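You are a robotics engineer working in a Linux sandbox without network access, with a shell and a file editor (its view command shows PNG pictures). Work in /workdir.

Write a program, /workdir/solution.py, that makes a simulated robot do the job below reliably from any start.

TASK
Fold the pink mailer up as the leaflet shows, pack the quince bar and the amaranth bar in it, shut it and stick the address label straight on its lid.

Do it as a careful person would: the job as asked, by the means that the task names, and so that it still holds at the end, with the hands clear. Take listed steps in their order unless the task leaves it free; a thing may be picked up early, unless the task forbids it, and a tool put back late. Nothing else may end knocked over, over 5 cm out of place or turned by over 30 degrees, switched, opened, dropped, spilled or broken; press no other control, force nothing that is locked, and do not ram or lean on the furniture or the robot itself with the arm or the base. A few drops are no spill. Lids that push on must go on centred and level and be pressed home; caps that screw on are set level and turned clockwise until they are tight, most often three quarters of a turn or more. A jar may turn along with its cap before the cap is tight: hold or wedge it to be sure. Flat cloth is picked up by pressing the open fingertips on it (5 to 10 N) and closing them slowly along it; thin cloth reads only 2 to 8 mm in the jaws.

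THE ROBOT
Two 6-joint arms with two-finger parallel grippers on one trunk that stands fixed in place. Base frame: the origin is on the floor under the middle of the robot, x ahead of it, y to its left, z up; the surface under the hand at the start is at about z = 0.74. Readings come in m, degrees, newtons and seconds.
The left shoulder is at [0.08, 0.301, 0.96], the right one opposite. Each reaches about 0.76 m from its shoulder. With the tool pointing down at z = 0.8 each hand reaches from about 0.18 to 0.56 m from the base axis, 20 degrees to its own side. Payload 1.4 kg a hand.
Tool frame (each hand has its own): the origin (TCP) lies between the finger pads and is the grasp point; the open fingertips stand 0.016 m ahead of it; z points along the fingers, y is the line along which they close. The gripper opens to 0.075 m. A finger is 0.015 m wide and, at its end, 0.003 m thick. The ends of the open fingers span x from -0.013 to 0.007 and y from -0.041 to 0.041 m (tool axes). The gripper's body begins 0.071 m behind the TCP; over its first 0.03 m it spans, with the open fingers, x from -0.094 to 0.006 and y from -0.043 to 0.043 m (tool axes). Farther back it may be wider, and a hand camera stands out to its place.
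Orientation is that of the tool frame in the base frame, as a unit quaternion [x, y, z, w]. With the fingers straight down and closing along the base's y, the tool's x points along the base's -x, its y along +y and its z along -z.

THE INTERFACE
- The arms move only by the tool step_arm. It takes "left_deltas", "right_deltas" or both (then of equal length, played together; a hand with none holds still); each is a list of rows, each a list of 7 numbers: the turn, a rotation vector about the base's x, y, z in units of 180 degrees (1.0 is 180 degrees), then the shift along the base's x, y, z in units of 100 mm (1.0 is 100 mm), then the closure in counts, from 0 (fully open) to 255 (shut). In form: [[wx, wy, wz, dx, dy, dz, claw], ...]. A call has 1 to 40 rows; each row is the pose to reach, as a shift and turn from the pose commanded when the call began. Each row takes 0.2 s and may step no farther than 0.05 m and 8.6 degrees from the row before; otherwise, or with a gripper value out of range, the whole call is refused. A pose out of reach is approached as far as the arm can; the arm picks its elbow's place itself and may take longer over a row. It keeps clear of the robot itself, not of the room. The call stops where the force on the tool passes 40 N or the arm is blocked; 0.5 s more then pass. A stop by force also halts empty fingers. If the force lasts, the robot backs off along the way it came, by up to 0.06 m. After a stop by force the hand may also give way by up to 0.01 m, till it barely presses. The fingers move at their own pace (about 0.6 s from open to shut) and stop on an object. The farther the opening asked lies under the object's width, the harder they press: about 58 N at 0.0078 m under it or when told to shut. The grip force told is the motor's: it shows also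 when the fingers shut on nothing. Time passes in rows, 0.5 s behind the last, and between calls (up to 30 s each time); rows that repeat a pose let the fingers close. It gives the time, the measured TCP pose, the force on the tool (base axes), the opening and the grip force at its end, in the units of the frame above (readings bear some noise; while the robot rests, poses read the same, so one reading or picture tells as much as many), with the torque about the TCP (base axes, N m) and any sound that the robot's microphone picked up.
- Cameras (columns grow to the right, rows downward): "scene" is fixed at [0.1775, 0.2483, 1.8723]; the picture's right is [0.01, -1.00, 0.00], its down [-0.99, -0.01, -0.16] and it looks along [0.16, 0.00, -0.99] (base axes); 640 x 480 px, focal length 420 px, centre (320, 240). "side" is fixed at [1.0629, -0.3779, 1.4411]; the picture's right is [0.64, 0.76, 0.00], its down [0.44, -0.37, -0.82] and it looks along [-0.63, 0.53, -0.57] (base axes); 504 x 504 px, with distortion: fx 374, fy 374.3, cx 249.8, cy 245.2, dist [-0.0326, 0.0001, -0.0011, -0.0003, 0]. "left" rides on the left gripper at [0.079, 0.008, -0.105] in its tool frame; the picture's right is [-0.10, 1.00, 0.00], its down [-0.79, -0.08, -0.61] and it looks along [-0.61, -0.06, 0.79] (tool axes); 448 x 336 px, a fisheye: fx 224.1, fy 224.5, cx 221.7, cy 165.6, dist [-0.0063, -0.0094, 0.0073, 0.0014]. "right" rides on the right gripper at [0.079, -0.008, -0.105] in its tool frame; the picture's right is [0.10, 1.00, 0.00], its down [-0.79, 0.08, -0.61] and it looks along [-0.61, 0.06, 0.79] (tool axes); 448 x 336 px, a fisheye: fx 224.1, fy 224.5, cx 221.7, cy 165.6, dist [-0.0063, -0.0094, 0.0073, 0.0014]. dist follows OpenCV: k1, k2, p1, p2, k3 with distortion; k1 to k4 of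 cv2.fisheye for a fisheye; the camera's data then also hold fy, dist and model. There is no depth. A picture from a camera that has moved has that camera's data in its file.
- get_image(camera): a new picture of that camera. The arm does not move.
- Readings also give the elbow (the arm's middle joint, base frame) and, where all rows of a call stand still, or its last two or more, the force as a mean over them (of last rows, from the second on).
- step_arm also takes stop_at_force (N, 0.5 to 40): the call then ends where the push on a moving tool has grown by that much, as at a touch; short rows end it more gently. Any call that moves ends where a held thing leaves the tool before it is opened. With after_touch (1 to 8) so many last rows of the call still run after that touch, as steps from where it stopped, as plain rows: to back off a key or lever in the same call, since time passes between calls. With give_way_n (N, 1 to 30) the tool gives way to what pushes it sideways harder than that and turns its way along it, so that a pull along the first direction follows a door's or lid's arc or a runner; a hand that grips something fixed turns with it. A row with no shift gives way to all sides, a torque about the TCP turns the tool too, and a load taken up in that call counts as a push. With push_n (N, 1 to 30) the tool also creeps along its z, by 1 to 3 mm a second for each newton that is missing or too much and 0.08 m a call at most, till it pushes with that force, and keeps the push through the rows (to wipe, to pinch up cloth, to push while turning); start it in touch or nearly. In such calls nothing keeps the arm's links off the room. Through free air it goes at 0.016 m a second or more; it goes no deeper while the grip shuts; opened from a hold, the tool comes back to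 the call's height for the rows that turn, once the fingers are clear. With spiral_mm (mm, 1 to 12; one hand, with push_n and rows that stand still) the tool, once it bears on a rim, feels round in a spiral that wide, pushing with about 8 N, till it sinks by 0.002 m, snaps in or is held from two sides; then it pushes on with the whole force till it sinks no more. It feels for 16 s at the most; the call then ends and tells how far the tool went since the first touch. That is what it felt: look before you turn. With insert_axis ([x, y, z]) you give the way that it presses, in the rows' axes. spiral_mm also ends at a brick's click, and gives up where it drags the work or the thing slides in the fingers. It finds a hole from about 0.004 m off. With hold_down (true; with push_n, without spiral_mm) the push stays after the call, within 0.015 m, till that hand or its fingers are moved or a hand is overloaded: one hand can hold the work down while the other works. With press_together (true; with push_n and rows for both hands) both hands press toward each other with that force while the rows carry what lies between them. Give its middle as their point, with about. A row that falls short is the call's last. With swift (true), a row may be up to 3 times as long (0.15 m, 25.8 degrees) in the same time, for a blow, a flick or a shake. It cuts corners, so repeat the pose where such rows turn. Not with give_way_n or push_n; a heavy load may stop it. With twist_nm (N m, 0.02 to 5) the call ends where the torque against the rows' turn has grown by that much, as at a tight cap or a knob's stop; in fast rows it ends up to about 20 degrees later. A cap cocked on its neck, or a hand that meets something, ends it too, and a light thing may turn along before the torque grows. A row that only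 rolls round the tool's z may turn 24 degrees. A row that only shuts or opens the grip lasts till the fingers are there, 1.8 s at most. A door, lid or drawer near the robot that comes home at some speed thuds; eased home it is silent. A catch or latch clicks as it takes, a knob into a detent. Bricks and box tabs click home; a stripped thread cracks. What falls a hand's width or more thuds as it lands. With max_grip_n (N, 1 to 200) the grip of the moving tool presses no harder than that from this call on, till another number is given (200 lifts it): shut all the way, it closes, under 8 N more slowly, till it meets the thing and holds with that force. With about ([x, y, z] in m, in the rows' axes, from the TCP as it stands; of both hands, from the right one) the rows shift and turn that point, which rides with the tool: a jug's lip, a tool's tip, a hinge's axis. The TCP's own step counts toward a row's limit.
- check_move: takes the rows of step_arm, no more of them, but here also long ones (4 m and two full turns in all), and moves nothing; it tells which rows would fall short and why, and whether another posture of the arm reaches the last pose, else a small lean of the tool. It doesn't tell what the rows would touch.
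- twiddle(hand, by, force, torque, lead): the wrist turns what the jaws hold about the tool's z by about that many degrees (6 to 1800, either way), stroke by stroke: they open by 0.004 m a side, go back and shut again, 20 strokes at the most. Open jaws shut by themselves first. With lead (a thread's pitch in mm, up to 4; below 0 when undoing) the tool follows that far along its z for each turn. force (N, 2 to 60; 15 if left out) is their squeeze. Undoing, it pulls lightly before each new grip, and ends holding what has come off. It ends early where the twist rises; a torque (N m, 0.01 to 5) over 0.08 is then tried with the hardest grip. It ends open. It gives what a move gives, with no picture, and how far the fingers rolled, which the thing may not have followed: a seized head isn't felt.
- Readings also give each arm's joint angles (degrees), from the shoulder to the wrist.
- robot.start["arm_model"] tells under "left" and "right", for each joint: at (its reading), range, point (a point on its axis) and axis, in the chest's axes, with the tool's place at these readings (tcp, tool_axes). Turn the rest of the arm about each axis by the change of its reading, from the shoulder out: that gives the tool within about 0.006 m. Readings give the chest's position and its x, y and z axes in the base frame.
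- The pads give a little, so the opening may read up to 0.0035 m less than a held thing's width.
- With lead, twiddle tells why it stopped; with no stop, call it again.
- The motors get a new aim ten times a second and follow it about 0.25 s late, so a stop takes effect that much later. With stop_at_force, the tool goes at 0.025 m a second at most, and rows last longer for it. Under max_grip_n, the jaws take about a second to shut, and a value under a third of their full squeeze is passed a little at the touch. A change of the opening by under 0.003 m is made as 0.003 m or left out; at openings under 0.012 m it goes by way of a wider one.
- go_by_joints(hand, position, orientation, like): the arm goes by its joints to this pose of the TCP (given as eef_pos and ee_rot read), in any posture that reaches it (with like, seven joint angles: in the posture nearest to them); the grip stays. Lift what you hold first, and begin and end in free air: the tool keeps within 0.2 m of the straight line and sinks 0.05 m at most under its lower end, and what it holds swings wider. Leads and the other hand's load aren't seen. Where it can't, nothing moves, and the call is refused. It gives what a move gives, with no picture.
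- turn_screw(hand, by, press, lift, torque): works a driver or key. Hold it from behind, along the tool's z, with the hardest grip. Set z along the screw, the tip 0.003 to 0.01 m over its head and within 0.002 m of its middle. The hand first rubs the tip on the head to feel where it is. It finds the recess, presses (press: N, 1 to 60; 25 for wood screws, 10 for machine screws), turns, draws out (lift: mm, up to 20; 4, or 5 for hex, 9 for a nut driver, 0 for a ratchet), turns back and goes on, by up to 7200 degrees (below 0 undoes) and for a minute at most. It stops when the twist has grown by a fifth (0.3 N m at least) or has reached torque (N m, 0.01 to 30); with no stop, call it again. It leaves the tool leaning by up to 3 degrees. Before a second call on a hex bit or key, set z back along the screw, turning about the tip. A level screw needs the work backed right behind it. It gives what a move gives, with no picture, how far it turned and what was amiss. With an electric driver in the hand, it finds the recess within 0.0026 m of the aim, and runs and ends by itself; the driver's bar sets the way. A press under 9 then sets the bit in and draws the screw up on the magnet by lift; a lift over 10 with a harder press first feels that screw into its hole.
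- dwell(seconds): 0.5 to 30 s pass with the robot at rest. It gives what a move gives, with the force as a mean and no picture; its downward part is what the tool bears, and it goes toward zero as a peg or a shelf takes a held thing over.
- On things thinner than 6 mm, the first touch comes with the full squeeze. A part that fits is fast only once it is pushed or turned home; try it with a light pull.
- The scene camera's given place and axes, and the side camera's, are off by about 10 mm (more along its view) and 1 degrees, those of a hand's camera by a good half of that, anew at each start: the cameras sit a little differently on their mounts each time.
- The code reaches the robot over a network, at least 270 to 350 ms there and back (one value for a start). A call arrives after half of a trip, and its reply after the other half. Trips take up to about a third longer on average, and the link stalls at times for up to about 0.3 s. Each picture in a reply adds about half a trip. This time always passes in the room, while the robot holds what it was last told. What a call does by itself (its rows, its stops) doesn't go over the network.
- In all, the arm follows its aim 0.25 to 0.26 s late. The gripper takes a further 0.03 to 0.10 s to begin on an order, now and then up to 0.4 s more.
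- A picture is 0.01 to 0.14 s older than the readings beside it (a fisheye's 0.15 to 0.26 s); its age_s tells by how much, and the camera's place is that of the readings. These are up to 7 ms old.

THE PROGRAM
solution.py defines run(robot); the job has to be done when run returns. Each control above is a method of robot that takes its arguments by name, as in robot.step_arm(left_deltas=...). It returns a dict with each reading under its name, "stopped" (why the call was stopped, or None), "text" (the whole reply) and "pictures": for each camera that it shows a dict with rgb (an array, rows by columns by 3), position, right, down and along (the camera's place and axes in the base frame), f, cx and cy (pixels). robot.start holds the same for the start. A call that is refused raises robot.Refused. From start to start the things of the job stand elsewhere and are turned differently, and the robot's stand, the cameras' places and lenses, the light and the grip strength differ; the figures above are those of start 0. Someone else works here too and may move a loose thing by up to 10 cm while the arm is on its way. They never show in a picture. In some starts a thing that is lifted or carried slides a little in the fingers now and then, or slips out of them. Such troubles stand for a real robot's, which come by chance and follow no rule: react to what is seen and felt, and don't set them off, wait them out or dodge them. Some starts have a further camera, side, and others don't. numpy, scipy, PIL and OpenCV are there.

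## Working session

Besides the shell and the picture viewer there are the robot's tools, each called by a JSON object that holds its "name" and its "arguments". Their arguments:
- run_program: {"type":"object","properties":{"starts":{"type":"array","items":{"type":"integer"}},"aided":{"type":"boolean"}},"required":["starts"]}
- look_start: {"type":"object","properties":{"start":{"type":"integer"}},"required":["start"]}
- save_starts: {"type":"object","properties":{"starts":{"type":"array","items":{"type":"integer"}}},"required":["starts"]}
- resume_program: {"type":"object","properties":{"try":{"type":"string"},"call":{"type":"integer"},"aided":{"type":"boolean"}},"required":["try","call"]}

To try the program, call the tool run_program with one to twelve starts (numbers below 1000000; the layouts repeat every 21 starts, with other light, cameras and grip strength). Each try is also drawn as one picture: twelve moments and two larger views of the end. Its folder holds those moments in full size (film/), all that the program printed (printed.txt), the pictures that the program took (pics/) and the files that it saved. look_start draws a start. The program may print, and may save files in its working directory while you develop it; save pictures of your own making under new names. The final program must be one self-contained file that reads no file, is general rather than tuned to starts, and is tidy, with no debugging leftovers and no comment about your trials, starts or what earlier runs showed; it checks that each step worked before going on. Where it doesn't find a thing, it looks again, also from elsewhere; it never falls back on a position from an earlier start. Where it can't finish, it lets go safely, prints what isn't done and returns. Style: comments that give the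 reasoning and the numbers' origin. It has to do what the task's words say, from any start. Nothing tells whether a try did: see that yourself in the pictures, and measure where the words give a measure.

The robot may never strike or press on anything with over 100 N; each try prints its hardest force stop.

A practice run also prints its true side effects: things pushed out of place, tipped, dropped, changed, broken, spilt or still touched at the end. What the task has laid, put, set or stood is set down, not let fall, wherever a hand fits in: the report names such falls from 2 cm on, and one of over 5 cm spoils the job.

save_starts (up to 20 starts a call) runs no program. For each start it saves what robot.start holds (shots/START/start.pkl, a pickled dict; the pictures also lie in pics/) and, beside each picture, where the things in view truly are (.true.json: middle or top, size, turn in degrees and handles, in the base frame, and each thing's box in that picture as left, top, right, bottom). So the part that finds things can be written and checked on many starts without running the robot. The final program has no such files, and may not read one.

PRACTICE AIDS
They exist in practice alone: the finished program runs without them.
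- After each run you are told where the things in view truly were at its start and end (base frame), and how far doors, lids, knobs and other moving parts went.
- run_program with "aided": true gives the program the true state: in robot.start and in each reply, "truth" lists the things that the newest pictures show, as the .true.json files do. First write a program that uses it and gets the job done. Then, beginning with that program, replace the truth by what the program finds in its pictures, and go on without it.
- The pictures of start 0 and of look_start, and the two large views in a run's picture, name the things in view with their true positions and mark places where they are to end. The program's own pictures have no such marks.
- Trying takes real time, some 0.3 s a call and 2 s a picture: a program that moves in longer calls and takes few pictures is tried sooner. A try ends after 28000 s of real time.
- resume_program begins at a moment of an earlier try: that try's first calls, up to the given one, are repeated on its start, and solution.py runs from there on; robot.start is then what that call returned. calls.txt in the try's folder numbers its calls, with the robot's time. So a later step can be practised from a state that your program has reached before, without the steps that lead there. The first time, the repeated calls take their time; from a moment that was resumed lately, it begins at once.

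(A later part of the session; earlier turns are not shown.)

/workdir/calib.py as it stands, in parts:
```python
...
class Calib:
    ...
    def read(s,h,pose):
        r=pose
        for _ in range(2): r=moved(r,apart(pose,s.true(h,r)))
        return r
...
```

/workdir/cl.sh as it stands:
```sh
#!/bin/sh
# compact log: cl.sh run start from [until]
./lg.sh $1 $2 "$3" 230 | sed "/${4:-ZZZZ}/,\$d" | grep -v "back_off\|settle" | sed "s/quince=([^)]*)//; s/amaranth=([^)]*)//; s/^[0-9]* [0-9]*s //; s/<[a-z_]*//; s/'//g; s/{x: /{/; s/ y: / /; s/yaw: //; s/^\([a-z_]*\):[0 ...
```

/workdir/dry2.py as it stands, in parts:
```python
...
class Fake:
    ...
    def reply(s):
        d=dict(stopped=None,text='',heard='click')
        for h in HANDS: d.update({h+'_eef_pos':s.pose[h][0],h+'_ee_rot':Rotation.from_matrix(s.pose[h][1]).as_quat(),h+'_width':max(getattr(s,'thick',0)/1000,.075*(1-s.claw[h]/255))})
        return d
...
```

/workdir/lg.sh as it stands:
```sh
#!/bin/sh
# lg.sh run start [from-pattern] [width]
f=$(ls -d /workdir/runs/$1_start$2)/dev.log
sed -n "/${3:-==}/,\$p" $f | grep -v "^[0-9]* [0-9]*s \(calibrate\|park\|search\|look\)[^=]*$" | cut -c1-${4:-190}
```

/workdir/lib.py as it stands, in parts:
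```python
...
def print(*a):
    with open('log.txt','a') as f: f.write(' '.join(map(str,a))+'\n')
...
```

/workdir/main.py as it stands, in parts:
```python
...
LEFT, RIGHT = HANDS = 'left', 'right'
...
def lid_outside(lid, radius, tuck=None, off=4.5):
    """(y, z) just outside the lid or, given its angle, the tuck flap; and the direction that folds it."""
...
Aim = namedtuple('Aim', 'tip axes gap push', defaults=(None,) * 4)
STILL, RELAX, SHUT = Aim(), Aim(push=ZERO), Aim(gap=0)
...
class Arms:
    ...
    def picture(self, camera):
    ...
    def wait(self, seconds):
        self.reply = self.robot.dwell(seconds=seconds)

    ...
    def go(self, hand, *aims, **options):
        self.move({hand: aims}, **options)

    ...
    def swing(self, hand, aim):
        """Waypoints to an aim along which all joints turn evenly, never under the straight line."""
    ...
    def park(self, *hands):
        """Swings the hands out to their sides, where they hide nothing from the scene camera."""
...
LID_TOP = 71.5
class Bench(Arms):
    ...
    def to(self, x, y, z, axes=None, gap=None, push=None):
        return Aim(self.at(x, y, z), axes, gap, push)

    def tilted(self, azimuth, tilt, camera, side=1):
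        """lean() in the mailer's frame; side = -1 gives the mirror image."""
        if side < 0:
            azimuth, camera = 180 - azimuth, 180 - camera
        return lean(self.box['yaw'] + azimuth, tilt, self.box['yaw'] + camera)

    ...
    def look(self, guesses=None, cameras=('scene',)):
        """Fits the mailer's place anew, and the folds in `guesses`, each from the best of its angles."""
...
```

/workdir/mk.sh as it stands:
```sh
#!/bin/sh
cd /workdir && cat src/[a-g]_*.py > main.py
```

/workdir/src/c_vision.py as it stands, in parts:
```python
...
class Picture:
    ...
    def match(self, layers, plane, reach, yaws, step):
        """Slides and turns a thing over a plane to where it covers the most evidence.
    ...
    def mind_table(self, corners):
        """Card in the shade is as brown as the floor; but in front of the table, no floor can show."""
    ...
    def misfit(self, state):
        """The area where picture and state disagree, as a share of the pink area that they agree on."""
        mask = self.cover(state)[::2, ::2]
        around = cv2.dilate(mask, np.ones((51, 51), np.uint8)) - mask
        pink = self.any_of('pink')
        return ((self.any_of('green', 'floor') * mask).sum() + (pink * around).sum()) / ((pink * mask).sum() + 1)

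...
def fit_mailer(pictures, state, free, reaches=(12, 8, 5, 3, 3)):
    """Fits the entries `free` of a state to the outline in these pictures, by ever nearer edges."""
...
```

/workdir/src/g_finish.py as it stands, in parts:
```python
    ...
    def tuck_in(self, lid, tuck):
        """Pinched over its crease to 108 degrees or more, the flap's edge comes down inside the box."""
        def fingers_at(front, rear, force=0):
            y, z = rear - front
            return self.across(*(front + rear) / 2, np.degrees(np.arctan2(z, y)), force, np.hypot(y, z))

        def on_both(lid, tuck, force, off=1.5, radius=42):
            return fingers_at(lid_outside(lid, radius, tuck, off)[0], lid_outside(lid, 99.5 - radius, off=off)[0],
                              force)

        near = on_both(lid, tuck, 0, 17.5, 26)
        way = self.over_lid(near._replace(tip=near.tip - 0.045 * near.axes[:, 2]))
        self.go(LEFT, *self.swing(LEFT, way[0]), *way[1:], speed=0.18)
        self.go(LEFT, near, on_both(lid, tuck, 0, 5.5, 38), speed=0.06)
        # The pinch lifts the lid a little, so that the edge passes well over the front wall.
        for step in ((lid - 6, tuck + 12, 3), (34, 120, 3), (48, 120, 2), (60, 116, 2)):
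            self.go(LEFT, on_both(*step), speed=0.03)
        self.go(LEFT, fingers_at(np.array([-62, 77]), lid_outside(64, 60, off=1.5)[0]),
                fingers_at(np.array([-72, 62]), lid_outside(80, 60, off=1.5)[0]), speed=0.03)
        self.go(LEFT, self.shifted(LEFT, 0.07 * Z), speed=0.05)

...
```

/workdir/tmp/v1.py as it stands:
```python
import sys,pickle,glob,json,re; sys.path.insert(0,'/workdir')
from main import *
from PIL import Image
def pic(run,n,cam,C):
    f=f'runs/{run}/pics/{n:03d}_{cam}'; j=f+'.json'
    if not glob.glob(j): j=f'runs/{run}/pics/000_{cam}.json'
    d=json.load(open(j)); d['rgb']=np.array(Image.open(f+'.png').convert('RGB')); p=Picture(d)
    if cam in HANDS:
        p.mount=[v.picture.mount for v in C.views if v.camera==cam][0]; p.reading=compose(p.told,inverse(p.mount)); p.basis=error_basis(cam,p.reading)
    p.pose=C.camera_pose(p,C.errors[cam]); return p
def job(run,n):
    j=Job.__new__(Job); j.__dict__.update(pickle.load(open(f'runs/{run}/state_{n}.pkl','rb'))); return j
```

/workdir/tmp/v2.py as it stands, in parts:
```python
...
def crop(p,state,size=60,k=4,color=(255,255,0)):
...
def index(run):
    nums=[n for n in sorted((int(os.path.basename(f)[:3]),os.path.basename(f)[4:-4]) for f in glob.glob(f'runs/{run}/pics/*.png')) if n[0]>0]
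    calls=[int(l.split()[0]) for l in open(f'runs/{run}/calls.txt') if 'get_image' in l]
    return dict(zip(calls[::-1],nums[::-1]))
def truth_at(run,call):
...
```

{"name": "resume_program", "arguments": {"try": "081_start6", "call": 322, "aided": true}}

```text
start 6: the program ran to its end; ended at 1087 s after 53 calls; force stops 0; side effects: none; picture: runs/092_start6/film.png
truly, at the start (base frame, m): pink mailer middle [0.473, 0.004, 0.741], turned -137.0 degrees; quince bar middle [0.385, 0.225, 0.75], turned -33.0 degrees; pink mailer inside top [0.476, 0.001, 0.743], turned -137.0 degrees; amaranth bar middle [0.594, 0.404, 0.749], turned -8.0 degrees; address label middle [0.431, -0.378, 0.815], turned -67.0 degrees; pink mailer right wall top middle [0.357, -0.106, 0.741], turned to -0.0 degrees (shut 90.0, open 0.0); pink mailer right inner wall middle [0.33, -0.131, 0.741], turned to -0.0 degrees (shut 90.0, open 0.0); pink mailer right outer wall middle [0.384, -0.08, 0.741], turned to -0.0 degrees (shut 90.0, open 0.0); pink mailer right front ear middle [0.337, -0.009, 0.741], turned to -0.0 degrees (shut 90.0, open 0.0); pink mailer right back ear middle [0.452, -0.131, 0.741], turned to 0.0 degrees (shut 90.0, open 0.0); pink mailer left front ear middle [0.494, 0.139, 0.741], turned to -0.0 degrees (shut 90.0, open 0.0); pink mailer front wall middle [0.414, 0.066, 0.741], turned to 0.0 degrees (shut 90.0, open 0.0); pink mailer back wall middle [0.532, -0.059, 0.741], turned to -0.0 degrees (shut 90.0, open 0.0); pink mailer right lid wing middle [0.515, -0.189, 0.741], turned to 0.0 degrees (shut 90.0, open 0.0); pink mailer left outer wall middle [0.562, 0.088, 0.741], turned to -0.0 degrees (shut 90.0, open 0.0); pink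 mailer left wall top middle [0.589, 0.114, 0.741], turned to -0.0 degrees (shut 90.0, open 0.0)
truly, at the end (base frame, m): amaranth bar middle [0.401, 0.07, 0.772], turned -81.0 degrees; address label middle [0.431, -0.378, 0.815], turned -67.0 degrees; label feeder middle [0.471, -0.361, 0.777], turned -67.0 degrees
truly, parts that move: pink mailer right wall top turns from 90 (shut) to 0 (open) degrees: -0 at the start, -0 to 94.4 on the way, 93.9 at the end; pink mailer right inner wall turns from 90 (shut) to 0 (open) degrees: -0 at the start, -0 to 87.5 on the way, 85.4 at the end; pink mailer right outer wall turns from 90 (shut) to 0 (open) degrees: -0 at the start, -0 to 90.4 on the way, 89.6 at the end; pink mailer right front ear turns from 90 (shut) to 0 (open) degrees: -0 at the start, -0 to 89.4 on the way, 89.4 at the end; pink mailer right back ear turns from 90 (shut) to 0 (open) degrees: 0 at the start, 0 to 0 on the way, 0 at the end; pink mailer left front ear turns from 90 (shut) to 0 (open) degrees: -0 at the start, -0 to 89.5 on the way, 89.5 at the end; pink mailer front wall turns from 90 (shut) to 0 (open) degrees: 0 at the start, 0 to 91.2 on the way, 89.2 at the end; pink mailer back wall turns from 90 (shut) to 0 (open) degrees: -0 at the start, -0 to 91.2 on the way, 91.1 at the end
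Not done: stick the label on
```

```bash
cd /workdir && ./cl.sh 092 6 "==" | sed -n '6,13p' | cut -c1-900
```

```text
shut_lid R[85,-1,82]w0f3 LI=87| R[85,-7,67]w0f21|crease_lid L[27,77,217]w0f4 | L[33,-85,61]w0f11 lid=87 tuck=38 LFE=90| L[33,-74,55]w0f24 box=(406,71,-81) tuck=54| tuck=59| L[-149,-80,205]w0f4 lid=52 tuck=32|shut_lid R[130,-1,113]w0f4 | R[190,10,129]w0f4|look right LO=90|
 look {406, 72, -80, lid: 54, tuck: 31} true (406, 72, -81) {lid: 52, tuck: 32}|
shut_lid R[81,-3,81]w0f1 | R[82,-7,68]w0f22 RI=85|crease_tuck L[30,-118,116]w0f3 | L[29,-84,118]w0f5 lid=47 tuck=48| L[29,-69,124]w0f2 lid=40 tuck=60 back=87| L[29,-59,109]w0f5 tuck=79| L[29,-47,93]w0f5 lid=37 tuck=98| L[30,-30,83]w0f3 tuck=116| L[30,-12,79]w0f4 lid=34 tuck=132|| L[28,-86,102]w0f3 lid=41 tuck=79| L[-148,-80,204]w0f4|shut_lid R[130,0,113]w0f1 | R[190,11,130]w0f4| look {409, 73, -81, lid: 44, tuck: 79} true (407, 72, -81) {lid: 41, tuck: 79}|
shut_lid R[84,-3,80]w0f3 | R[85,-7,68]w0f22 back=90|tuck_in L[5,-13,178]w62f3 box=(407,73,-81)| L[29,-20,123]w65f2 lid=44| L[29,-8,122]w61f5 tuck=97| L[28,-1,118]w45f4 tuck=127| L[29,-13,101]w45f4 lid=62| L[29,-19,88]w48f1 lid=71 tuck=120| L[32,-35,76]w68f4 lid=77 tuck=100| L[28,-40,141]w68f2|press_lid L[1,-28,141]w0f6 | L[0,-32,75]w0f3 lid=89 tuck=90| L[-2,-35,68]w0f14 lid=92| L[-109,-30,169]w0f2|shut_lid R[129,0,114]w0f2 | R[190,9,131]w0f4| look {408, 73, -81, lid: 127, tuck: 89} true (407, 73, -81) {lid: 91, tuck: 89}|
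```

```bash
cd /workdir && python - <<'E'
s=open('src/g_finish.py').read()
s=s.replace('''            return fingers_at(lid_outside(lid, radius, tuck, off)[0], lid_outside(lid, 99.5 - radius, off=off)[0],
                              force)
''','''            # The rear finger leaves the lid 7 mm of room to rise, so that the edge passes over the front wall.
            return fingers_at(lid_outside(lid, radius, tuck, off)[0],
                              lid_outside(lid, 99.5 - radius, off=off + 7)[0], force)
''')
s=s.replace('''        # The pinch lifts the lid a little, so that the edge passes well over the front wall.
        for step in ((lid - 6, tuck + 12, 3), (34, 120, 3), (48, 120, 2), (60, 116, 2)):
''','''        for step in ((lid - 2, tuck + 18, 3), (38, 130, 4), (50, 130, 3), (63, 124, 2)):
''')
open('src/g_finish.py','w').write(s)
E
./mk.sh; echo '{"try":"081_start1","call":341,"step":"shut","tries":1,"until":"shut","off":[0,-5]}' > cfg.json
```

```text
(no output)
```

{"name": "resume_program", "arguments": {"try": "081_start1", "call": 341, "aided": true}}

```text
start 1: the program ran to its end; ended at 1157 s after 53 calls; force stops 0; side effects: none; picture: runs/093_start1/film.png
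truly, at the start (base frame, m): pink mailer middle [0.464, -0.027, 0.741], turned -83.0 degrees; quince bar middle [0.437, 0.374, 0.75], turned -72.0 degrees; pink mailer inside top [0.468, -0.027, 0.743], turned -83.0 degrees; amaranth bar middle [0.633, 0.421, 0.749], turned -158.0 degrees; address label middle [0.471, -0.412, 0.815], turned -58.0 degrees; pink mailer front wall middle [0.379, -0.038, 0.741], turned to 0.0 degrees (shut 90.0, open 0.0); pink mailer left front ear middle [0.367, 0.069, 0.741], turned to -0.0 degrees (shut 90.0, open 0.0); pink mailer right front ear middle [0.393, -0.145, 0.741], turned to -0.0 degrees (shut 90.0, open 0.0); pink mailer left inner wall middle [0.44, 0.167, 0.741], turned to -0.0 degrees (shut 90.0, open 0.0); pink mailer left wall top middle [0.444, 0.131, 0.741], turned to -0.0 degrees (shut 90.0, open 0.0); pink mailer left outer wall middle [0.449, 0.094, 0.741], turned to -0.0 degrees (shut 90.0, open 0.0); pink mailer right outer wall middle [0.479, -0.149, 0.741], turned to -0.0 degrees (shut 90.0, open 0.0); pink mailer right wall top middle [0.483, -0.186, 0.741], turned to -0.0 degrees (shut 90.0, open 0.0); pink mailer left back ear middle [0.534, 0.09, 0.741], turned to 0.0 degrees (shut 90.0, open 0.0); pink mailer right inner wall middle [0.488, -0.222, 0.741], turned to -0.0 degrees (shut 90.0, open 0.0); pink mailer back wall middle [0.549, -0.017, 0.741], turned to -0.0 degrees (shut 90.0, open 0.0)
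truly, at the end (base frame, m): address label middle [0.471, -0.412, 0.815], turned -58.0 degrees; label feeder middle [0.508, -0.389, 0.777], turned -58.0 degrees; pink mailer left wall top middle [0.385, 0.16, 0.81], turned to 90.2 degrees (shut 90.0, open 0.0)
truly, parts that move: pink mailer front wall turns from 90 (shut) to 0 (open) degrees: 0 at the start, 0 to 91.2 on the way, 89.3 at the end; pink mailer left front ear turns from 90 (shut) to 0 (open) degrees: -0 at the start, -0 to 89.5 on the way, 89.5 at the end; pink mailer right front ear turns from 90 (shut) to 0 (open) degrees: -0 at the start, -0 to 89.4 on the way, 89.4 at the end; pink mailer left inner wall turns from 90 (shut) to 0 (open) degrees: -0 at the start, -0 to 89.2 on the way, 89.2 at the end; pink mailer left wall top turns from 90 (shut) to 0 (open) degrees: -0 at the start, -0 to 91.1 on the way, 90.2 at the end; pink mailer left outer wall turns from 90 (shut) to 0 (open) degrees: -0 at the start, -0 to 89.6 on the way, 89.6 at the end; pink mailer right outer wall turns from 90 (shut) to 0 (open) degrees: -0 at the start, -0 to 90.4 on the way, 89.6 at the end; pink mailer right wall top turns from 90 (shut) to 0 (open) degrees: -0 at the start, -0 to 94.2 on the way, 93.9 at the end
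Not done: stick the label on
```

```bash
cd /workdir && ./cl.sh 093 1 "==" | grep tuck_in | cut -c1-900;  echo '{"try":"081_start17","call":329,"step":"shut","tries":1,"until":"shut","off":[0,8]}' > cfg.json
```

```text
shut_lid R[85,-2,81]w0f4 | R[84,-9,67]w0f23|tuck_in L[7,-15,180]w67f3 back=90| L[30,-19,125]w70f2| L[30,-6,118]w66f1 lid=49 tuck=86| L[29,5,117]w44f3 tuck=123| L[30,-5,105]w44f3 lid=60 tuck=120| L[31,-14,90]w48f4 lid=72 tuck=111| L[31,-36,76]w67f3 lid=80 tuck=97| L[29,-40,140]w67f3|press_lid L[1,-29,139]w0f7 | L[1,-31,73]w0f2 lid=91 tuck=88| L[-1,-34,67]w0f16| L[-108,-30,170]w0f5|shut_lid R[131,-2,114]w0f3 | R[189,9,129]w0f4| look {385, 75, -79, lid: 90, tuck: 88} true (401, 77, -79) {lid: 91, tuck: 88}|
```

{"name": "resume_program", "arguments": {"try": "081_start17", "call": 329, "aided": true}}

```text
start 17: the program ran to its end; ended at 1110 s after 53 calls; force stops 0; side effects: none; picture: runs/094_start17/film.png
truly, at the start (base frame, m): pink mailer middle [0.504, -0.013, 0.741], turned 136.0 degrees; quince bar middle [0.671, 0.196, 0.75], turned 145.0 degrees; pink mailer inside top [0.501, -0.016, 0.743], turned 136.0 degrees; amaranth bar middle [0.598, 0.357, 0.749], turned 78.0 degrees; address label middle [0.459, -0.403, 0.815], turned -80.0 degrees; pink mailer right lid wing middle [0.313, -0.062, 0.741], turned to 0.0 degrees (shut 90.0, open 0.0); pink mailer tuck flap middle [0.33, -0.191, 0.741], turned to -0.0 degrees (shut 90.0, open 0.0); pink mailer lid middle [0.386, -0.134, 0.741], turned to -0.0 degrees (shut 90.0, open 0.0); pink mailer right back ear middle [0.369, 0.002, 0.741], turned to 0.0 degrees (shut 90.0, open 0.0); pink mailer right inner wall middle [0.364, 0.124, 0.741], turned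 to -0.0 degrees (shut 90.0, open 0.0); pink mailer back wall middle [0.444, -0.074, 0.741], turned to -0.0 degrees (shut 90.0, open 0.0); pink mailer right wall top middle [0.39, 0.099, 0.741], turned to -0.0 degrees (shut 90.0, open 0.0); pink mailer right outer wall middle [0.417, 0.073, 0.741], turned to -0.0 degrees (shut 90.0, open 0.0); pink mailer left lid wing middle [0.459, -0.205, 0.741], turned to 0.0 degrees (shut 90.0, open 0.0); pink mailer right front ear middle [0.486, 0.122, 0.741], turned to -0.0 degrees (shut 90.0, open 0.0); pink mailer left back ear middle [0.522, -0.148, 0.741], turned to 0.0 degrees (shut 90.0, open 0.0)
truly, at the end (base frame, m): pink mailer middle [0.423, 0.073, 0.741], turned -81.0 degrees; quince bar middle [0.418, 0.07, 0.753], turned 99.0 degrees; pink mailer inside top [0.427, 0.073, 0.743], turned -81.0 degrees; amaranth bar middle [0.419, 0.069, 0.772], turned 99.0 degrees; address label middle [0.459, -0.403, 0.815], turned -80.0 degrees; label feeder middle [0.502, -0.395, 0.777], turned -80.0 degrees
truly, parts that move: pink mailer right lid wing turns from 90 (shut) to 0 (open) degrees: 0 at the start, 0 to 152.9 on the way, 89.1 at the end; pink mailer tuck flap turns from 90 (shut) to 0 (open) degrees: -0 at the start, -0 to 141.7 on the way, 100.2 at the end; pink mailer lid turns from 90 (shut) to 0 (open) degrees: -0 at the start, -5.8 to 91.5 on the way, 77.4 at the end; pink mailer right back ear turns from 90 (shut) to 0 (open) degrees: 0 at the start, -27.9 to 164 on the way, 89.6 at the end; pink mailer right inner wall turns from 90 (shut) to 0 (open) degrees: -0 at the start, -0 to 112.2 on the way, 85.3 at the end; pink mailer back wall turns from 90 (shut) to 0 (open) degrees: -0 at the start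, -0 to 147.1 on the way, 91.1 at the end; pink mailer right wall top turns from 90 (shut) to 0 (open) degrees: -0 at the start, -0 to 98.6 on the way, 94.1 at the end; pink mailer right outer wall turns from 90 (shut) to 0 (open) degrees: -0 at the start, -0.1 to 90.4 on the way, 89.6 at the end
Not done: stick the label on
```

```bash
cd /workdir && ./cl.sh 094 17 "==" | sed -n '6,13p' | cut -c1-900
```

```text
shut_lid R[83,0,79]w0f1 | R[84,-6,67]w0f22|crease_tuck L[27,-119,117]w0f1 | L[29,-84,119]w0f7 lid=47 tuck=50| L[29,-67,125]w0f4 lid=39 tuck=63 back=87| L[29,-59,110]w0f4 tuck=81| L[30,-45,95]w0f6 lid=35 tuck=100| L[30,-29,86]w0f3 tuck=117| L[30,-10,79]w0f4 lid=32 tuck=135|| L[28,-87,102]w0f3 lid=41 tuck=80| L[-151,-80,204]w0f2|shut_lid R[129,0,113]w0f3 | R[190,10,131]w0f5| look {430, 68, -82, lid: 42, tuck: 80} true (423, 72, -81) {lid: 41, tuck: 80}|
shut_lid R[82,-1,79]w0f1 | R[84,-7,67]w0f23|tuck_in L[7,-12,183]w68f4 back=90| L[29,-16,127]w71f2| L[27,-7,118]w63f1 lid=48 tuck=108| L[30,5,117]w44f3 lid=45 tuck=142 back=87| L[31,-3,106]w44f3 lid=49 tuck=138| L[31,-12,91]w48f3 lid=57 tuck=131| L[31,-34,75]w68f2 lid=76 tuck=101 back=90| L[28,-38,142]w68f4 LT=92|press_lid L[0,-29,140]w0f8 | L[0,-31,74]w0f3 lid=90 tuck=90| L[-1,-33,68]w0f17| L[-110,-30,171]w0f6 lid=77 tuck=100|shut_lid R[130,1,113]w0f4 LO=90| R[191,9,129]w0f9| look {431, 68, -82, lid: 125, tuck: 93} true (423, 73, -81) {lid: 77, tuck: 100}|
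```

```bash
cd /workdir && cat src/c_vision.py | sed -n 1,200p; cat tmp/v2.py; cat tmp/v5.py; ls runs/094_start17/pics | tail -6
```

```text
# ------------------------------------------------------------------------------------------ vision

BARS = {'quince bar': (20, 'red', 'cream'), 'amaranth bar': (18, 'tan', 'blue')}    # height, ends, band
FEEDER_TOP = TABLE + 0.075
Found = namedtuple('Found', 'x y yaw score')


class Picture:
    """A camera's picture with its lens, its pose and a mask for each colour that matters."""

    def __init__(self, data):
        self.lens = data
        axes = np.column_stack([data['right'], data['down'], data['along']])
        self.pose = self.told = np.array(data['position'], float), Rotation.from_matrix(axes).as_matrix()
        self.reading = self.basis = self.mount = None       # a hand camera's link to its arm
        self.rgb = cv2.GaussianBlur(data['rgb'].astype(np.float32), (0, 0), 0.7)
        # The table is the white balance: its green is scaled to one fixed colour in every picture.
        red, blue, _ = self.chroma()
        table = (red < -0.03) & (blue < -0.03)
        if table.sum() > 3000:
            self.rgb *= np.float32([72, 97, 72]) / np.median(self.rgb[table], axis=0)
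        red, blue, light = self.chroma()
        green = (red < -0.03) & (blue < -0.015)
        self.colour = {
            'green': green,
            'pink': (red > 0.045) & (red < 0.24) & (blue > -0.03) & (light > 170),
            'floor': (red > 0.1) & (blue < -0.035),
            'red': (red > 0.17) & (blue < -0.035),
            'tan': (red > 0.01) & (red < 0.16) & (blue < -0.085),
            'blue': (red < -0.02) & (blue > 0.012),
            'cream': (abs(red - 0.025) < 0.05) & (abs(blue + 0.045) < 0.045) & (light > 330),
            'white': (abs(red - 0.005) < 0.04) & (abs(blue + 0.02) < 0.04) & (light > 380),
            'dark': ~green & (abs(red) < 0.05) & (light < 300)}
        # The black gripper fills a hand camera's picture from row 130 down, and tells nothing.
        self.shown = np.ones(green.shape, np.float32)
        if data.get('model') == 'fisheye':
            self.shown[130:] = ~self.colour['dark'][130:]

    def chroma(self):
        light = self.rgb.sum(2) + 30
        return (self.rgb[..., 0] - self.rgb[..., 1]) / light, (self.rgb[..., 2] - self.rgb[..., 1]) / light, light

    def any_of(self, *colours):
        return np.any([self.colour[name] for name in colours], axis=0).astype(np.float32) * self.shown

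    def only(self, *colours):
        """Evidence for a thing of these colours: 1 where they show, -1 where anything else does."""
        return 2 * self.any_of(*colours) - self.shown

    def project(self, points, pose=None):
        place, axes = pose or self.pose
        x, y, z = np.moveaxis((points - place) @ axes, -1, 0)
        if self.lens.get('model') == 'fisheye':
            radius = np.hypot(x, y) + 1e-12
            angle = np.arctan2(radius, z)
            scale = angle * np.polyval([*self.lens['dist'][::-1], 1], np.minimum(angle, 1.4) ** 2) / radius
        else:
            scale = 1 / np.maximum(z, 1e-3)
        return np.stack([self.lens['f'] * x * scale + self.lens['cx'],
                         self.lens.get('fy', self.lens['f']) * y * scale + self.lens['cy']], -1)

    def on_plane(self, image, plane, cells, step):
        """The image as it lies on the plane z = 0 of a pose, `cells` steps to each side of its origin."""
        line = np.arange(-cells, cells + 1) * step
        points = plane[0] + line[None, :, None] * plane[1][:, 0] + line[:, None, None] * plane[1][:, 1]
        pixels = self.project(points).astype(np.float32)
        return cv2.remap(image, pixels[..., 0], pixels[..., 1], cv2.INTER_LINEAR)

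    def match(self, layers, plane, reach, yaws, step):
        """Slides and turns a thing over a plane to where it covers the most evidence.

        Each layer is an evidence image and the polygons of the thing that should cover it. Gives the
        shift and turn in the plane, and the mean evidence there.
        """
        eye = compose(inverse(plane), self.pose)[0]

        def shadow(points, yaw):
            points = points @ rotation(Z * yaw).T
            return (eye + (points - eye) * (eye[2] / np.maximum(eye[2] - points[:, 2:], 0.02)))[:, :2] / step

        corners = np.concatenate([polygon for _, polygons in layers for polygon in polygons])
        half = int(max(abs(shadow(corners, yaw)).max() for yaw in yaws)) + 2
        slack = round(reach / step)
        views = [self.on_plane(image, plane, half + slack, step) for image, _ in layers]
        best = Found(0, 0, 0, -np.inf)
        for yaw in yaws:
            means = []
            for view, (_, polygons) in zip(views, layers):
                mask = np.zeros((2 * half + 1,) * 2, np.uint8)
                for polygon in polygons:
                    outline = np.round((shadow(polygon, yaw) + half) * 8).astype(np.int32)
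                    cv2.fillPoly(mask, [outline if len(outline) > 8 else cv2.convexHull(outline)], 1, shift=3)
                means.append(cv2.matchTemplate(view, np.float32(mask / mask.sum()), cv2.TM_CCORR))
            # The worst layer counts most, so that a wide patch of one colour does not pass for the thing.
            _, score, _, (column, row) = cv2.minMaxLoc(0.6 * np.mean(means, 0) + 0.4 * np.min(means, 0))
            if score > best.score:
                best = Found((column - slack) * step, (row - slack) * step, yaw, score)
        return best

    def find(self, layers, height, near, reach, turn, step=0.003):
        """A level thing within `reach` and `turn` of near = (x, y, yaw): first coarsely, then finely."""
        x, y, yaw = near[:3]
        for reach, yaws, step in ((reach, span(-turn, turn, 5), step), (3 * step, span(-5, 5, 0.7), step / 3)):
            found = self.match(layers, standing(x, y, 0, height), reach, yaw + yaws, step)
            x, y, yaw = x + found.x, y + found.y, found.yaw
        return Found(x, y, wrap(yaw), found.score)

    def find_table(self):
        """The table's corners in mm: the rectangle round the wide green patches, which leaves out its legs."""
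        view = np.uint8(self.on_plane(self.any_of('green'), standing(0.5, 0, 0), 200, 0.004) > 0.5)
        view = cv2.morphologyEx(view, cv2.MORPH_OPEN, np.ones((15, 15), np.uint8))
        if not view.any():
            raise Trouble('the table is not in view')
        return np.float32(cv2.boxPoints(cv2.minAreaRect(cv2.findNonZero(view))) * 4 + (-300, -800))

    def mind_table(self, corners):
        """Card in the shade is as brown as the floor; but in front of the table, no floor can show."""
        rim = np.concatenate([np.linspace(a, b, 40) for a, b in zip(corners, np.roll(corners, -1, 0))]) / 1000
        pixels = self.project(np.c_[rim, np.full(len(rim), TABLE)])
        table = cv2.fillPoly(np.zeros(self.shown.shape, np.uint8), [np.int32(pixels)], 1) > 0
        red, blue, light = self.chroma()
        self.colour['pink'] |= table & (red > 0.045) & (blue > -0.06) & (light > 110)
        self.colour['floor'] &= ~self.colour['pink']

    def find_mailer(self, state, reach, turn):
        polygons = [polygon - Z * TABLE for polygon in faces({**state, 'x': 0, 'y': 0, 'yaw': 0})]
        evidence = self.any_of('pink') - self.any_of('green', 'floor')
        return self.find([(evidence, polygons)], TABLE, [state[key] for key in PLACE], reach, turn, 0.006)

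    def find_bar(self, name, near, reach, floor=0):
        """A bar (85 x 46 mm with a 54 mm paper band) that lies `floor` mm over the table."""
        height, ends, band = BARS[name]
        layers = [(self.shown - 2 * self.any_of('green', 'pink'), [block((-42.5, 42.5), (-23, 23), (-height, 0))]),
                  (self.only(ends), [block((s * 28, s * 42), (-22, 22)) for s in (-1, 1)]),
                  (self.any_of(band) * 1.3 - self.any_of(ends, 'green', 'pink'), [block((-26, 26), (-22, 22))])]
        return self.find(layers, TABLE + (floor + height) / 1000, (*near[:2], 0), reach, 90)

    def find_label(self, near, reach, turn):
        """The label (80 x 56 mm) on its black feeder; its yaw points from its free end into the feeder."""
        feeder = [block((-8, 100), (s * 32, s * 56)) for s in (-1, 1)] + [block((44, 100), (-32, 32))]
        layers = [(self.only('white', 'cream'), [block((-40, 40), (-28, 28))]), (self.only('dark'), feeder)]
        return self.find(layers, FEEDER_TOP, near, reach, turn)

    def cover(self, state, pose=None):
        """The mask of the mailer as this picture would show it, at twice the picture's size."""
        mask = np.zeros(np.multiply(self.shown.shape, 2), np.uint8)
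        for polygon in faces(state):
            pixels = np.clip(self.project(polygon, pose), -2000, 2000) * 2 + 0.5
            cv2.fillPoly(mask, [np.round(pixels * 8).astype(np.int32)], 1, shift=3)
        return mask

    def misfit(self, state):
        """The area where picture and state disagree, as a share of the pink area that they agree on."""
        mask = self.cover(state)[::2, ::2]
        around = cv2.dilate(mask, np.ones((51, 51), np.uint8)) - mask
        pink = self.any_of('pink')
        return ((self.any_of('green', 'floor') * mask).sum() + (pink * around).sum()) / ((pink * mask).sum() + 1)

    def outline(self, state, pose):
        """The points of the panels' rims that have the table behind them, with their pixels and normals."""
        mask = self.cover(state, pose)
        size = np.array(self.shown.shape[::-1])
        parts = []
        for name, (origin, axes) in panel_poses(state).items():
            def pixels_of(local):
                return self.project(local @ axes.T + origin, pose)

            points, directions = RIMS[name]
            pixels = pixels_of(points)
            normals = (pixels_of(points + directions * 1e-3) - pixels)[:, ::-1] * (1, -1)
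            normals /= np.linalg.norm(normals, axis=1, keepdims=True) + 1e-9
            outward = pixels_of(points + np.cross(directions, Z) * 1e-3) - pixels
            normals *= np.sign((outward * normals).sum(1))[:, None]
            # Of the card's two faces, the one that shows farther out makes the outline.
            face = np.sign(((pixels_of(points + Z * 1e-3) - pixels) * normals).sum(1))
            points = points + face[:, None] * Z * CARD / 2000
            pixels = pixels_of(points)
            free = np.all((pixels > 3) & (pixels < size - 4), axis=1)
            for distance in (1.5, 4):
                column, row = np.clip(np.round((pixels + normals * distance) * 2 + 0.5), 0, 2 * size - 1).T
                free &= mask[row.astype(int), column.astype(int)] == 0
            parts.append((np.full(free.sum(), name), points[free], pixels[free], normals[free]))
        return [np.concatenate(column) for column in zip(*parts)]

    def edges(self, state, pose, reach):
        """Pairs the outline with the nearest pink edges, within `reach` pixels along its normals.

        Gives a function that tells, for another state and camera pose, how far each pair lies apart.
        """
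        names, points, pixels, normals = self.outline(state, pose)
        if not len(names):
            raise Trouble('the mailer is out of view')
        steps = np.arange(-reach - 5, reach + 5.01, 0.5)
        lines = (pixels[:, None] + steps[None, :, None] * normals[:, None]).astype(np.float32)
        pink, bare, rgb = (cv2.remap(image, lines[..., 0], lines[..., 1], cv2.INTER_LINEAR)
                           for image in (self.any_of('pink'), self.any_of('green', 'floor'), self.rgb))
        pink, bare, k = pink > 0.5, bare > 0.5, np.arange(10, len(steps) - 10)
        edge = pink[:, k - 4] & pink[:, k] & ~pink[:, k + 1] & ~pink[:, k + 5] & (bare[:, k + 4] | bare[:, k + 6])
        nearest, seen = k[np.where(edge, abs(steps[k]), np.inf).argmin(1)], edge.any(1)
        # Within 3 pixels of that change, the share of the inner colour gives the edge to a fraction.
import sys,re,os; sys.path.insert(0,'/workdir/tmp')
from v1 import *
def looks(run):
    """(call, camera, picture number, truth so far) for each picture taken"""
    nums=sorted((int(os.path.basename(f)[:3]),os.path.basename(f)[4:-4]) for f in glob.glob(f'runs/{run}/pics/*.png'))
    calls=[l.split() for l in open(f'runs/{run}/calls.txt')]
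    return nums
def crop(p,state,size=60,k=4,color=(255,255,0)):
    c=p.project(box_pose(state)[0]+0.04*Z).astype(int); im=np.array(p.lens['rgb']).copy()
    x0,y0=max(c[0]-size,0),max(c[1]-size,0)
    im=cv2.resize(im[y0:y0+2*size,x0:x0+2*size],None,fx=k,fy=k,interpolation=cv2.INTER_CUBIC)
    m=np.zeros_like(im); 
    for name,col in (('pink',(255,0,255)),('green',(0,160,0)),('floor',(160,80,0))):
        m[cv2.resize(p.colour[name][y0:y0+2*size,x0:x0+2*size].astype(np.uint8),None,fx=k,fy=k,interpolation=cv2.INTER_NEAREST)>0]=col
    cov=p.cover(state)[2*y0:2*y0+4*size,2*x0:2*x0+4*size]; cov=cv2.resize(cov,im.shape[1::-1],interpolation=cv2.INTER_NEAREST)
    cs,_=cv2.findContours(cov,cv2.RETR_LIST,cv2.CHAIN_APPROX_NONE); cv2.drawContours(m,cs,-1,color,1)
    return np.vstack([im,m])
def index(run):
    nums=[n for n in sorted((int(os.path.basename(f)[:3]),os.path.basename(f)[4:-4]) for f in glob.glob(f'runs/{run}/pics/*.png')) if n[0]>0]
    calls=[int(l.split()[0]) for l in open(f'runs/{run}/calls.txt') if 'get_image' in l]
    return dict(zip(calls[::-1],nums[::-1]))
def truth_at(run,call):
    T={}
    for l in open(f'runs/{run}/dev.log'):
        m=re.match(r'(\d+) \d+s ',l)
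        if not m: continue
        if int(m.group(1))>call: break
        for k,v in re.findall(r'(\w+)=(\([^)]*\)|-?\d+)',l): T[k]=eval(v)
    L={'front':'front','back':'back','lid':'lid','tuck':'tuck'}
    for h in 'LR':
        n='left' if h=='L' else 'right'
        L.update({h+'O':n+' outer',h+'T':n+' top',h+'I':n+' inner',h+'FE':n+' front ear',h+'BE':n+' back ear',h+'W':n+' wing'})
    s={L[k]:v for k,v in T.items() if k in L}; s.update(x=T['box'][0]/1000,y=T['box'][1]/1000,yaw=T['box'][2]); return s
from v2 import *
import time
for run in sys.argv[1:]:
    I=index(run); st=max(int(f.split('_')[-1][:-4]) for f in glob.glob(f'runs/{run}/state_*.pkl')); j=job(run,st)
    calls=[int(l.split()[0]) for l in open(f'runs/{run}/dev.log') if re.match(r'\d+ \d+s look:.* right',l)]
    for c in calls:
        s=truth_at(run,c); j.picture=lambda cam: pic(run,*I[c-(cam=='scene')],j.calibration)
        j.box={**j.box,'x':s['x']+.003,'y':s['y']-.006,'yaw':s['yaw']+3}; t=time.time()
        j.look({'lid':(0,20,38,55,72,90),'tuck':(0,25,55,88)},('scene',RIGHT))
        print(run,c,s['lid'],s['tuck'],'->',*(round(j.box[k]) for k in ('lid','tuck')),[round((j.box[k]-s[k])*m) for k,m in zip(PLACE,(1000,1000,1))],round(time.time()-t,1))
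413_right.json
413_right.png
431_scene.json
431_scene.png
432_right.json
432_right.png
```

```bash
cd /workdir && sed -n '200,260p' src/c_vision.py; cat > tmp/v6.py <<'E'
from v2 import *
run=sys.argv[1]; j=job(sys.argv[2],int(sys.argv[3]))
I=index(run); c=[int(l.split()[0]) for l in open(f'runs/{run}/dev.log') if re.match(r'\d+ \d+s look:.* right',l)][-1]
s=truth_at(run,c); P=[pic(run,*I[c-(cam=='scene')],j.calibration) for cam in ('scene',RIGHT)]
for p in P: p.mind_table(j.table)
b={**j.box,'x':s['x']+.003,'y':s['y'],'yaw':s['yaw']}
for lid,tuck in ((60,110),(70,105),(77,100),(84,95),(90,88),(120,90)):
    st=fit_mailer(P,{**b,'lid':lid,'tuck':tuck},PLACE); f=fit_mailer(P,st,PLACE+('lid',))
    print(lid,[round(p.misfit(st),3) for p in P],np.round([st['x']*1e3,st['y']*1e3,st['yaw']]),'->',round(f['lid']))
st=fit_mailer(P,{**b,'lid':90,'tuck':88},PLACE)
cv2.imwrite('tmp/a.png',np.hstack([cv2.resize(crop(P[1],st,120,2),(480,960)),crop(P[0],st)])[:,:,::-1])
E
cd /workdir && python tmp/v6.py 094_start17 081_start17 329
```

```text
        # Within 3 pixels of that change, the share of the inner colour gives the edge to a fraction.
        window = rgb[np.arange(len(lines))[:, None], nearest[:, None] + np.arange(-6, 7)]
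        window = window - window[:, -1:]
        share = (window * window[:, :1]).sum(2) / ((window[:, :1] ** 2).sum(2) + 1e-6)
        targets = pixels + normals * (steps[nearest] - 3.25 + np.clip(share, 0, 1).sum(1) / 2)[:, None]
        names, points, targets, normals = names[seen], points[seen], targets[seen], normals[seen]
        groups = {name: names == name for name in set(names)}

        def distances(state, pose):
            poses, world = panel_poses(state), np.empty_like(points)
            for name, rows in groups.items():
                world[rows] = points[rows] @ poses[name][1].T + poses[name][0]
            return ((self.project(world, pose) - targets) * normals).sum(1)

        return distances


def fit_mailer(pictures, state, free, reaches=(12, 8, 5, 3, 3)):
    """Fits the entries `free` of a state to the outline in these pictures, by ever nearer edges."""
    units = np.array([1e-3 if key in ('x', 'y') else 1 for key in free])
    x = first = np.array([state.get(key, 0) for key in free]) / units

    def state_at(x):
        return {**state, **dict(zip(free, x * units))}

    for reach in reaches:
        fits = [(picture.edges(state_at(x), picture.pose, reach), picture.pose) for picture in pictures]
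        # The pull toward the first guess is weak; it holds only what the pictures do not show.
        x, _ = least_squares(lambda x: np.concatenate(
            [distances(state_at(x), pose) for distances, pose in fits] + [(x - first) * reach / 150]), x, reach / 6, 2)
    return state_at(x)


def fit_camera(picture, state):
    """The camera's pose by the flat blank's outline, and its covariance; None without a clear fit."""
    x, doubt = np.zeros(6), np.array([15, 15, 15, 4, 4, 4])
    for reach in (18, 12, 8, 5, 3, 3):
        distances = picture.edges(state, nudged(picture.pose, x), reach)
        x, information = least_squares(
            lambda x: np.r_[distances(state, nudged(picture.pose, x)), x / doubt * reach / 6], x, reach / 6, 2)
    misfit = abs(distances(state, nudged(picture.pose, x)))
    if len(misfit) < 50 or np.median(misfit) > 0.7:
        return None
    return nudged(picture.pose, x), np.linalg.inv(information) * 0.8 ** 2


def find_fingertips(pictures, guesses):
    """The pixel of each open finger's end: the top of what stays dark in all of a hand's pictures."""
    brightest = np.max([picture.lens['rgb'].max(2) for picture in pictures], 0).astype(np.float32)
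    found = []
    for left, top in guesses.astype(int) - 22:
        window = cv2.resize(brightest[top:top + 60, left:left + 45], None, fx=4, fy=4)
        dark = window < (np.percentile(window, 4) + np.median(window[:120])) / 2
        _, patches, sizes, _ = cv2.connectedComponentsWithStats(dark.astype(np.uint8))
        finger = 1 + np.argmax(sizes[1:, cv2.CC_STAT_AREA])
        row = sizes[finger, cv2.CC_STAT_TOP]
        columns = np.nonzero(patches[row + 8] == finger)[0]
        found.append((left + (columns.mean() + 0.5) / 4 - 0.5, top + row / 4 - 0.5))
    return np.array(found)


60 [np.float32(0.029), np.float32(0.072)] [423.  67. -82.] -> 81
70 [np.float32(0.029), np.float32(0.044)] [422.  67. -82.] -> 81
77 [np.float32(0.03), np.float32(0.021)] [422.  67. -82.] -> 81
84 [np.float32(0.025), np.float32(0.022)] [423.  68. -82.] -> 82
90 [np.float32(0.021), np.float32(0.031)] [423.  68. -82.] -> 275
120 [np.float32(0.025), np.float32(0.029)] [423.  67. -82.] -> 118
```

View /workdir/tmp/a.png

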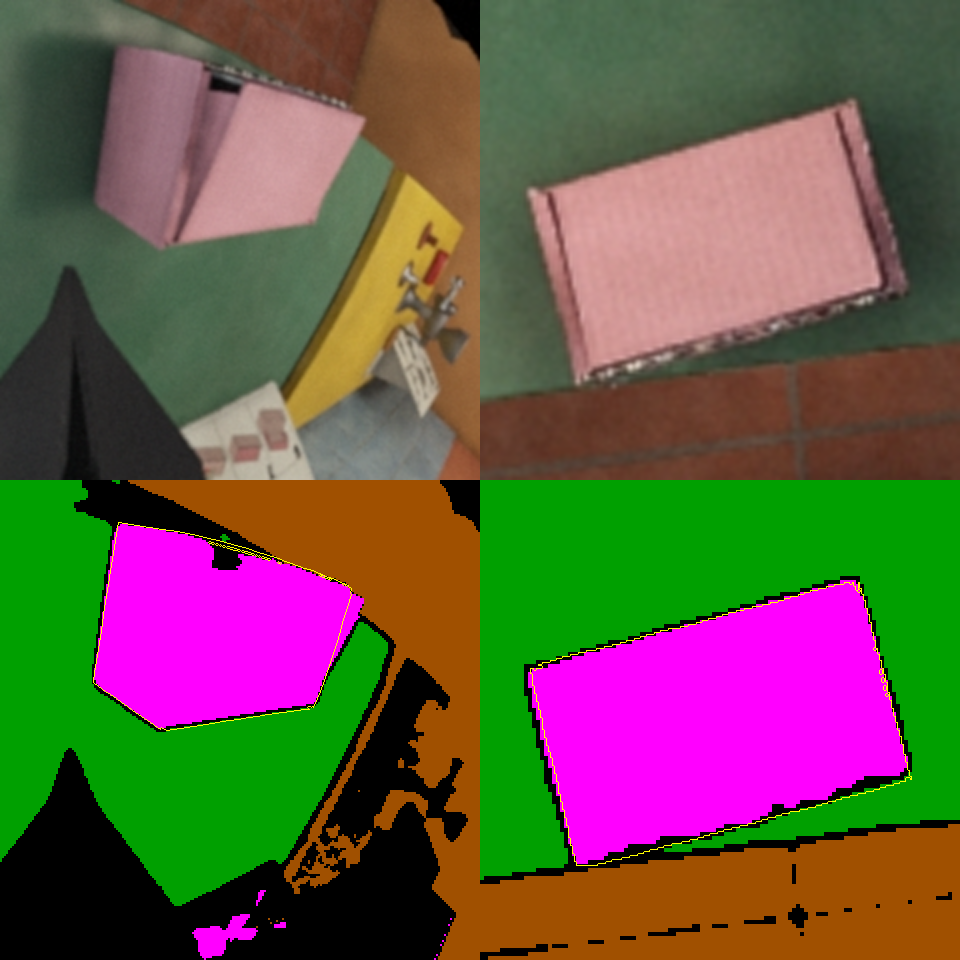

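```bash
cd /workdir && tail -3 runs/094_start17/calls.txt | cut -c1-100; cat >> exp.py <<'E'

def presses(j):
    j.box.update(lid=90,tuck=90); j.look()
    for y,force,hold in ((-30,14,10),(-44,14,1),(-44,25,10)):
        j.go(LEFT, *j.swing(LEFT, j.to(0, y, 140, j.tilted(0, 15, 180), 0)), speed=0.15)
        j.go(LEFT, j.to(0, y, 95), j.to(0, y, LID_TOP), speed=0.03)
        j.go(LEFT, Aim(push=-force * Z), STILL); j.wait(hold)
        j.go(LEFT, RELAX, j.to(0, y, 85), speed=0.01); j.go(LEFT, j.to(0, y, 140), j.to(-110, y, 170)); j.park(); j.wait(20)
        T=[(t['name'][12:],t['now']) for t in j.reply['truth'] if 'now' in t]; j.robot.say('   ',T)
E
head -5 exp.py | cut -c1-150; echo '{"try":"081_start17","call":329,"exp":"presses"}' > cfg.json
```

```text
380 1104.9 s get_image
381 1105.5 s get_image
382 1110.3 s step_arm
from main import *
def up(angle): return np.array([-cos_sin(angle)[1], cos_sin(angle)[0]])
def outside(lid, radius, tuck=None, off=4.5):
    hinge, angle = np.array([52, 69.5]), lid
    if tuck is not None: hinge, angle = hinge + 99.5 * up(lid), lid + tuck
```

{"name": "resume_program", "arguments": {"try": "094_start17", "call": 382, "aided": true}}

```text
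start 17: the program ran to its end; ended at 1268 s after 25 calls; force stops 0; side effects: none; picture: runs/095_start17/film.png
truly, at the start (base frame, m): pink mailer middle [0.504, -0.013, 0.741], turned 136.0 degrees; quince bar middle [0.671, 0.196, 0.75], turned 145.0 degrees; pink mailer inside top [0.501, -0.016, 0.743], turned 136.0 degrees; amaranth bar middle [0.598, 0.357, 0.749], turned 78.0 degrees; address label middle [0.459, -0.403, 0.815], turned -80.0 degrees; pink mailer right lid wing middle [0.313, -0.062, 0.741], turned to 0.0 degrees (shut 90.0, open 0.0); pink mailer tuck flap middle [0.33, -0.191, 0.741], turned to -0.0 degrees (shut 90.0, open 0.0); pink mailer lid middle [0.386, -0.134, 0.741], turned to -0.0 degrees (shut 90.0, open 0.0); pink mailer right back ear middle [0.369, 0.002, 0.741], turned to 0.0 degrees (shut 90.0, open 0.0); pink mailer right inner wall middle [0.364, 0.124, 0.741], turned to -0.0 degrees (shut 90.0, open 0.0); pink mailer back wall middle [0.444, -0.074, 0.741], turned to -0.0 degrees (shut 90.0, open 0.0); pink mailer right wall top middle [0.39, 0.099, 0.741], turned to -0.0 degrees (shut 90.0, open 0.0); pink mailer right outer wall middle [0.417, 0.073, 0.741], turned to -0.0 degrees (shut 90.0, open 0.0); pink mailer left lid wing middle [0.459, -0.205, 0.741], turned to 0.0 degrees (shut 90.0, open 0.0); pink mailer right front ear middle [0.486, 0.122, 0.741], turned to -0.0 degrees (shut 90.0, open 0.0); pink mailer left back ear middle [0.522, -0.148, 0.741], turned to 0.0 degrees (shut 90.0, open 0.0)
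truly, at the end (base frame, m): pink mailer middle [0.423, 0.073, 0.741], turned -81.0 degrees; quince bar middle [0.418, 0.07, 0.753], turned 99.0 degrees; amaranth bar middle [0.419, 0.069, 0.772], turned 99.0 degrees; address label middle [0.459, -0.403, 0.815], turned -80.0 degrees; label feeder middle [0.502, -0.395, 0.777], turned -80.0 degrees
truly, parts that move: pink mailer right lid wing turns from 90 (shut) to 0 (open) degrees: 0 at the start, 0 to 89.2 on the way, 89.1 at the end; pink mailer tuck flap turns from 90 (shut) to 0 (open) degrees: -0 at the start, -0 to 141.7 on the way, 88.3 at the end; pink mailer lid turns from 90 (shut) to 0 (open) degrees: -0 at the start, -0.6 to 91.5 on the way, 91.4 at the end; pink mailer right back ear turns from 90 (shut) to 0 (open) degrees: 0 at the start, 0 to 0 on the way, 0 at the end; pink mailer right inner wall turns from 90 (shut) to 0 (open) degrees: -0 at the start, -0 to 86.4 on the way, 85.4 at the end; pink mailer back wall turns from 90 (shut) to 0 (open) degrees: -0 at the start, -0 to 91.2 on the way, 91.1 at the end; pink mailer right wall top turns from 90 (shut) to 0 (open) degrees: -0 at the start, -0 to 94.3 on the way, 94 at the end; pink mailer right outer wall turns from 90 (shut) to 0 (open) degrees: -0 at the start, -0 to 90.4 on the way, 89.6 at the end
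```

```bash
cd /workdir && cat runs/095_start17/dev.log | cut -c1-330
```

```text
330 1110s look:877 scene box=(423,73,-81) quince=(418,70,753,99) amaranth=(419,69,772,99) label=(459,-403,815,-80)
   look {'x': 425, 'y': 68, 'yaw': -82} true (423, 73, -81) {}
331 1118s  L[1,-32,140]w0f3 lid=77 tuck=100 front=89 LT=92 RT=94 LW=91 RW=89 back=91 LI=87 RI=85 RFE=90 LO=90
332 1121s  L[0,-32,73]w0f2 lid=89 tuck=91
333 1123s  L[-1,-32,68]w0f19 lid=92 tuck=88
334 1134s  
335 1137s  L[1,-31,84]w0f3 
336 1140s  L[-110,-30,172]w0f4 
337 1145s park:775 L[-504,-156,210]w0f4 
338 1166s  
    []
339 1172s  L[1,-44,141]w0f1 
340 1176s  L[0,-45,73]w0f2 
341 1178s  L[-2,-47,67]w0f17 
342 1179s  
343 1183s  L[0,-44,84]w0f2 
344 1185s  L[-110,-43,168]w0f4 
345 1191s park:775 L[-503,-155,210]w0f1 
346 1212s  
    []
347 1218s  L[0,-44,140]w0f6 
348 1221s  L[-1,-44,72]w0f2 
349 1224s  L[-4,-49,63]w0f27 
350 1235s  
351 1239s  L[1,-45,84]w0f2 
352 1242s  L[-111,-44,169]w0f4 
353 1247s park:775 L[-505,-156,210]w0f1 
354 1268s  
    []
```

```bash
cd /workdir && cat > tmp/v6.py <<'E'
from v2 import *
for run,src,call in (('094_start17','081_start17',329),('081_start17','081_start17',329),('084_start6','081_start6',322),('092_start6','081_start6',322),('090_start1','081_start1',341),('091_start1','081_start1',341),('093_start1','081_start1',341)):
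    j=job(src,call)
    I=index(run); c=[int(l.split()[0]) for l in open(f'runs/{run}/dev.log') if re.match(r'\d+ \d+s look:.* right',l)][-1]
    s=truth_at(run,c); j.picture=lambda cam: pic(run,*I[c-(cam=='scene')],j.calibration); out=[]
    for cams in (('scene',RIGHT),(RIGHT,)):
        j.box={**j.box,'x':s['x']+.003,'y':s['y']-.003,'yaw':s['yaw']+2}
        j.look({'lid':(0,20,38,55,76),'tuck':(0,25,55,88)},cams); out.append([round(j.box[k]) for k in ('lid','tuck')])
    p=j.picture(RIGHT); p.mind_table(j.table)
    print(run,s['lid'],s['tuck'],out,[round(fit_mailer([p],{**j.box,'lid':g,'tuck':92},PLACE+('lid',))['lid']) for g in (70,76,82)])
E
python tmp/v6.py
```

```text
094_start17 77 100 [[81, 93], [76, 88]] [81, 81, 81]
081_start17 91 89 [[87, 93], [87, 92]] [86, 87, 87]
084_start6 90 89 [[76, 88], [87, 88]] [87, 87, 87]
092_start6 92 90 [[88, 90], [87, 88]] [87, 87, 87]
090_start1 91 89 [[87, 184], [86, 88]] [87, 86, 86]
091_start1 91 89 [[87, 88], [87, 89]] [87, 87, 87]
093_start1 91 88 [[88, 190], [87, 89]] [87, 87, 87]
```

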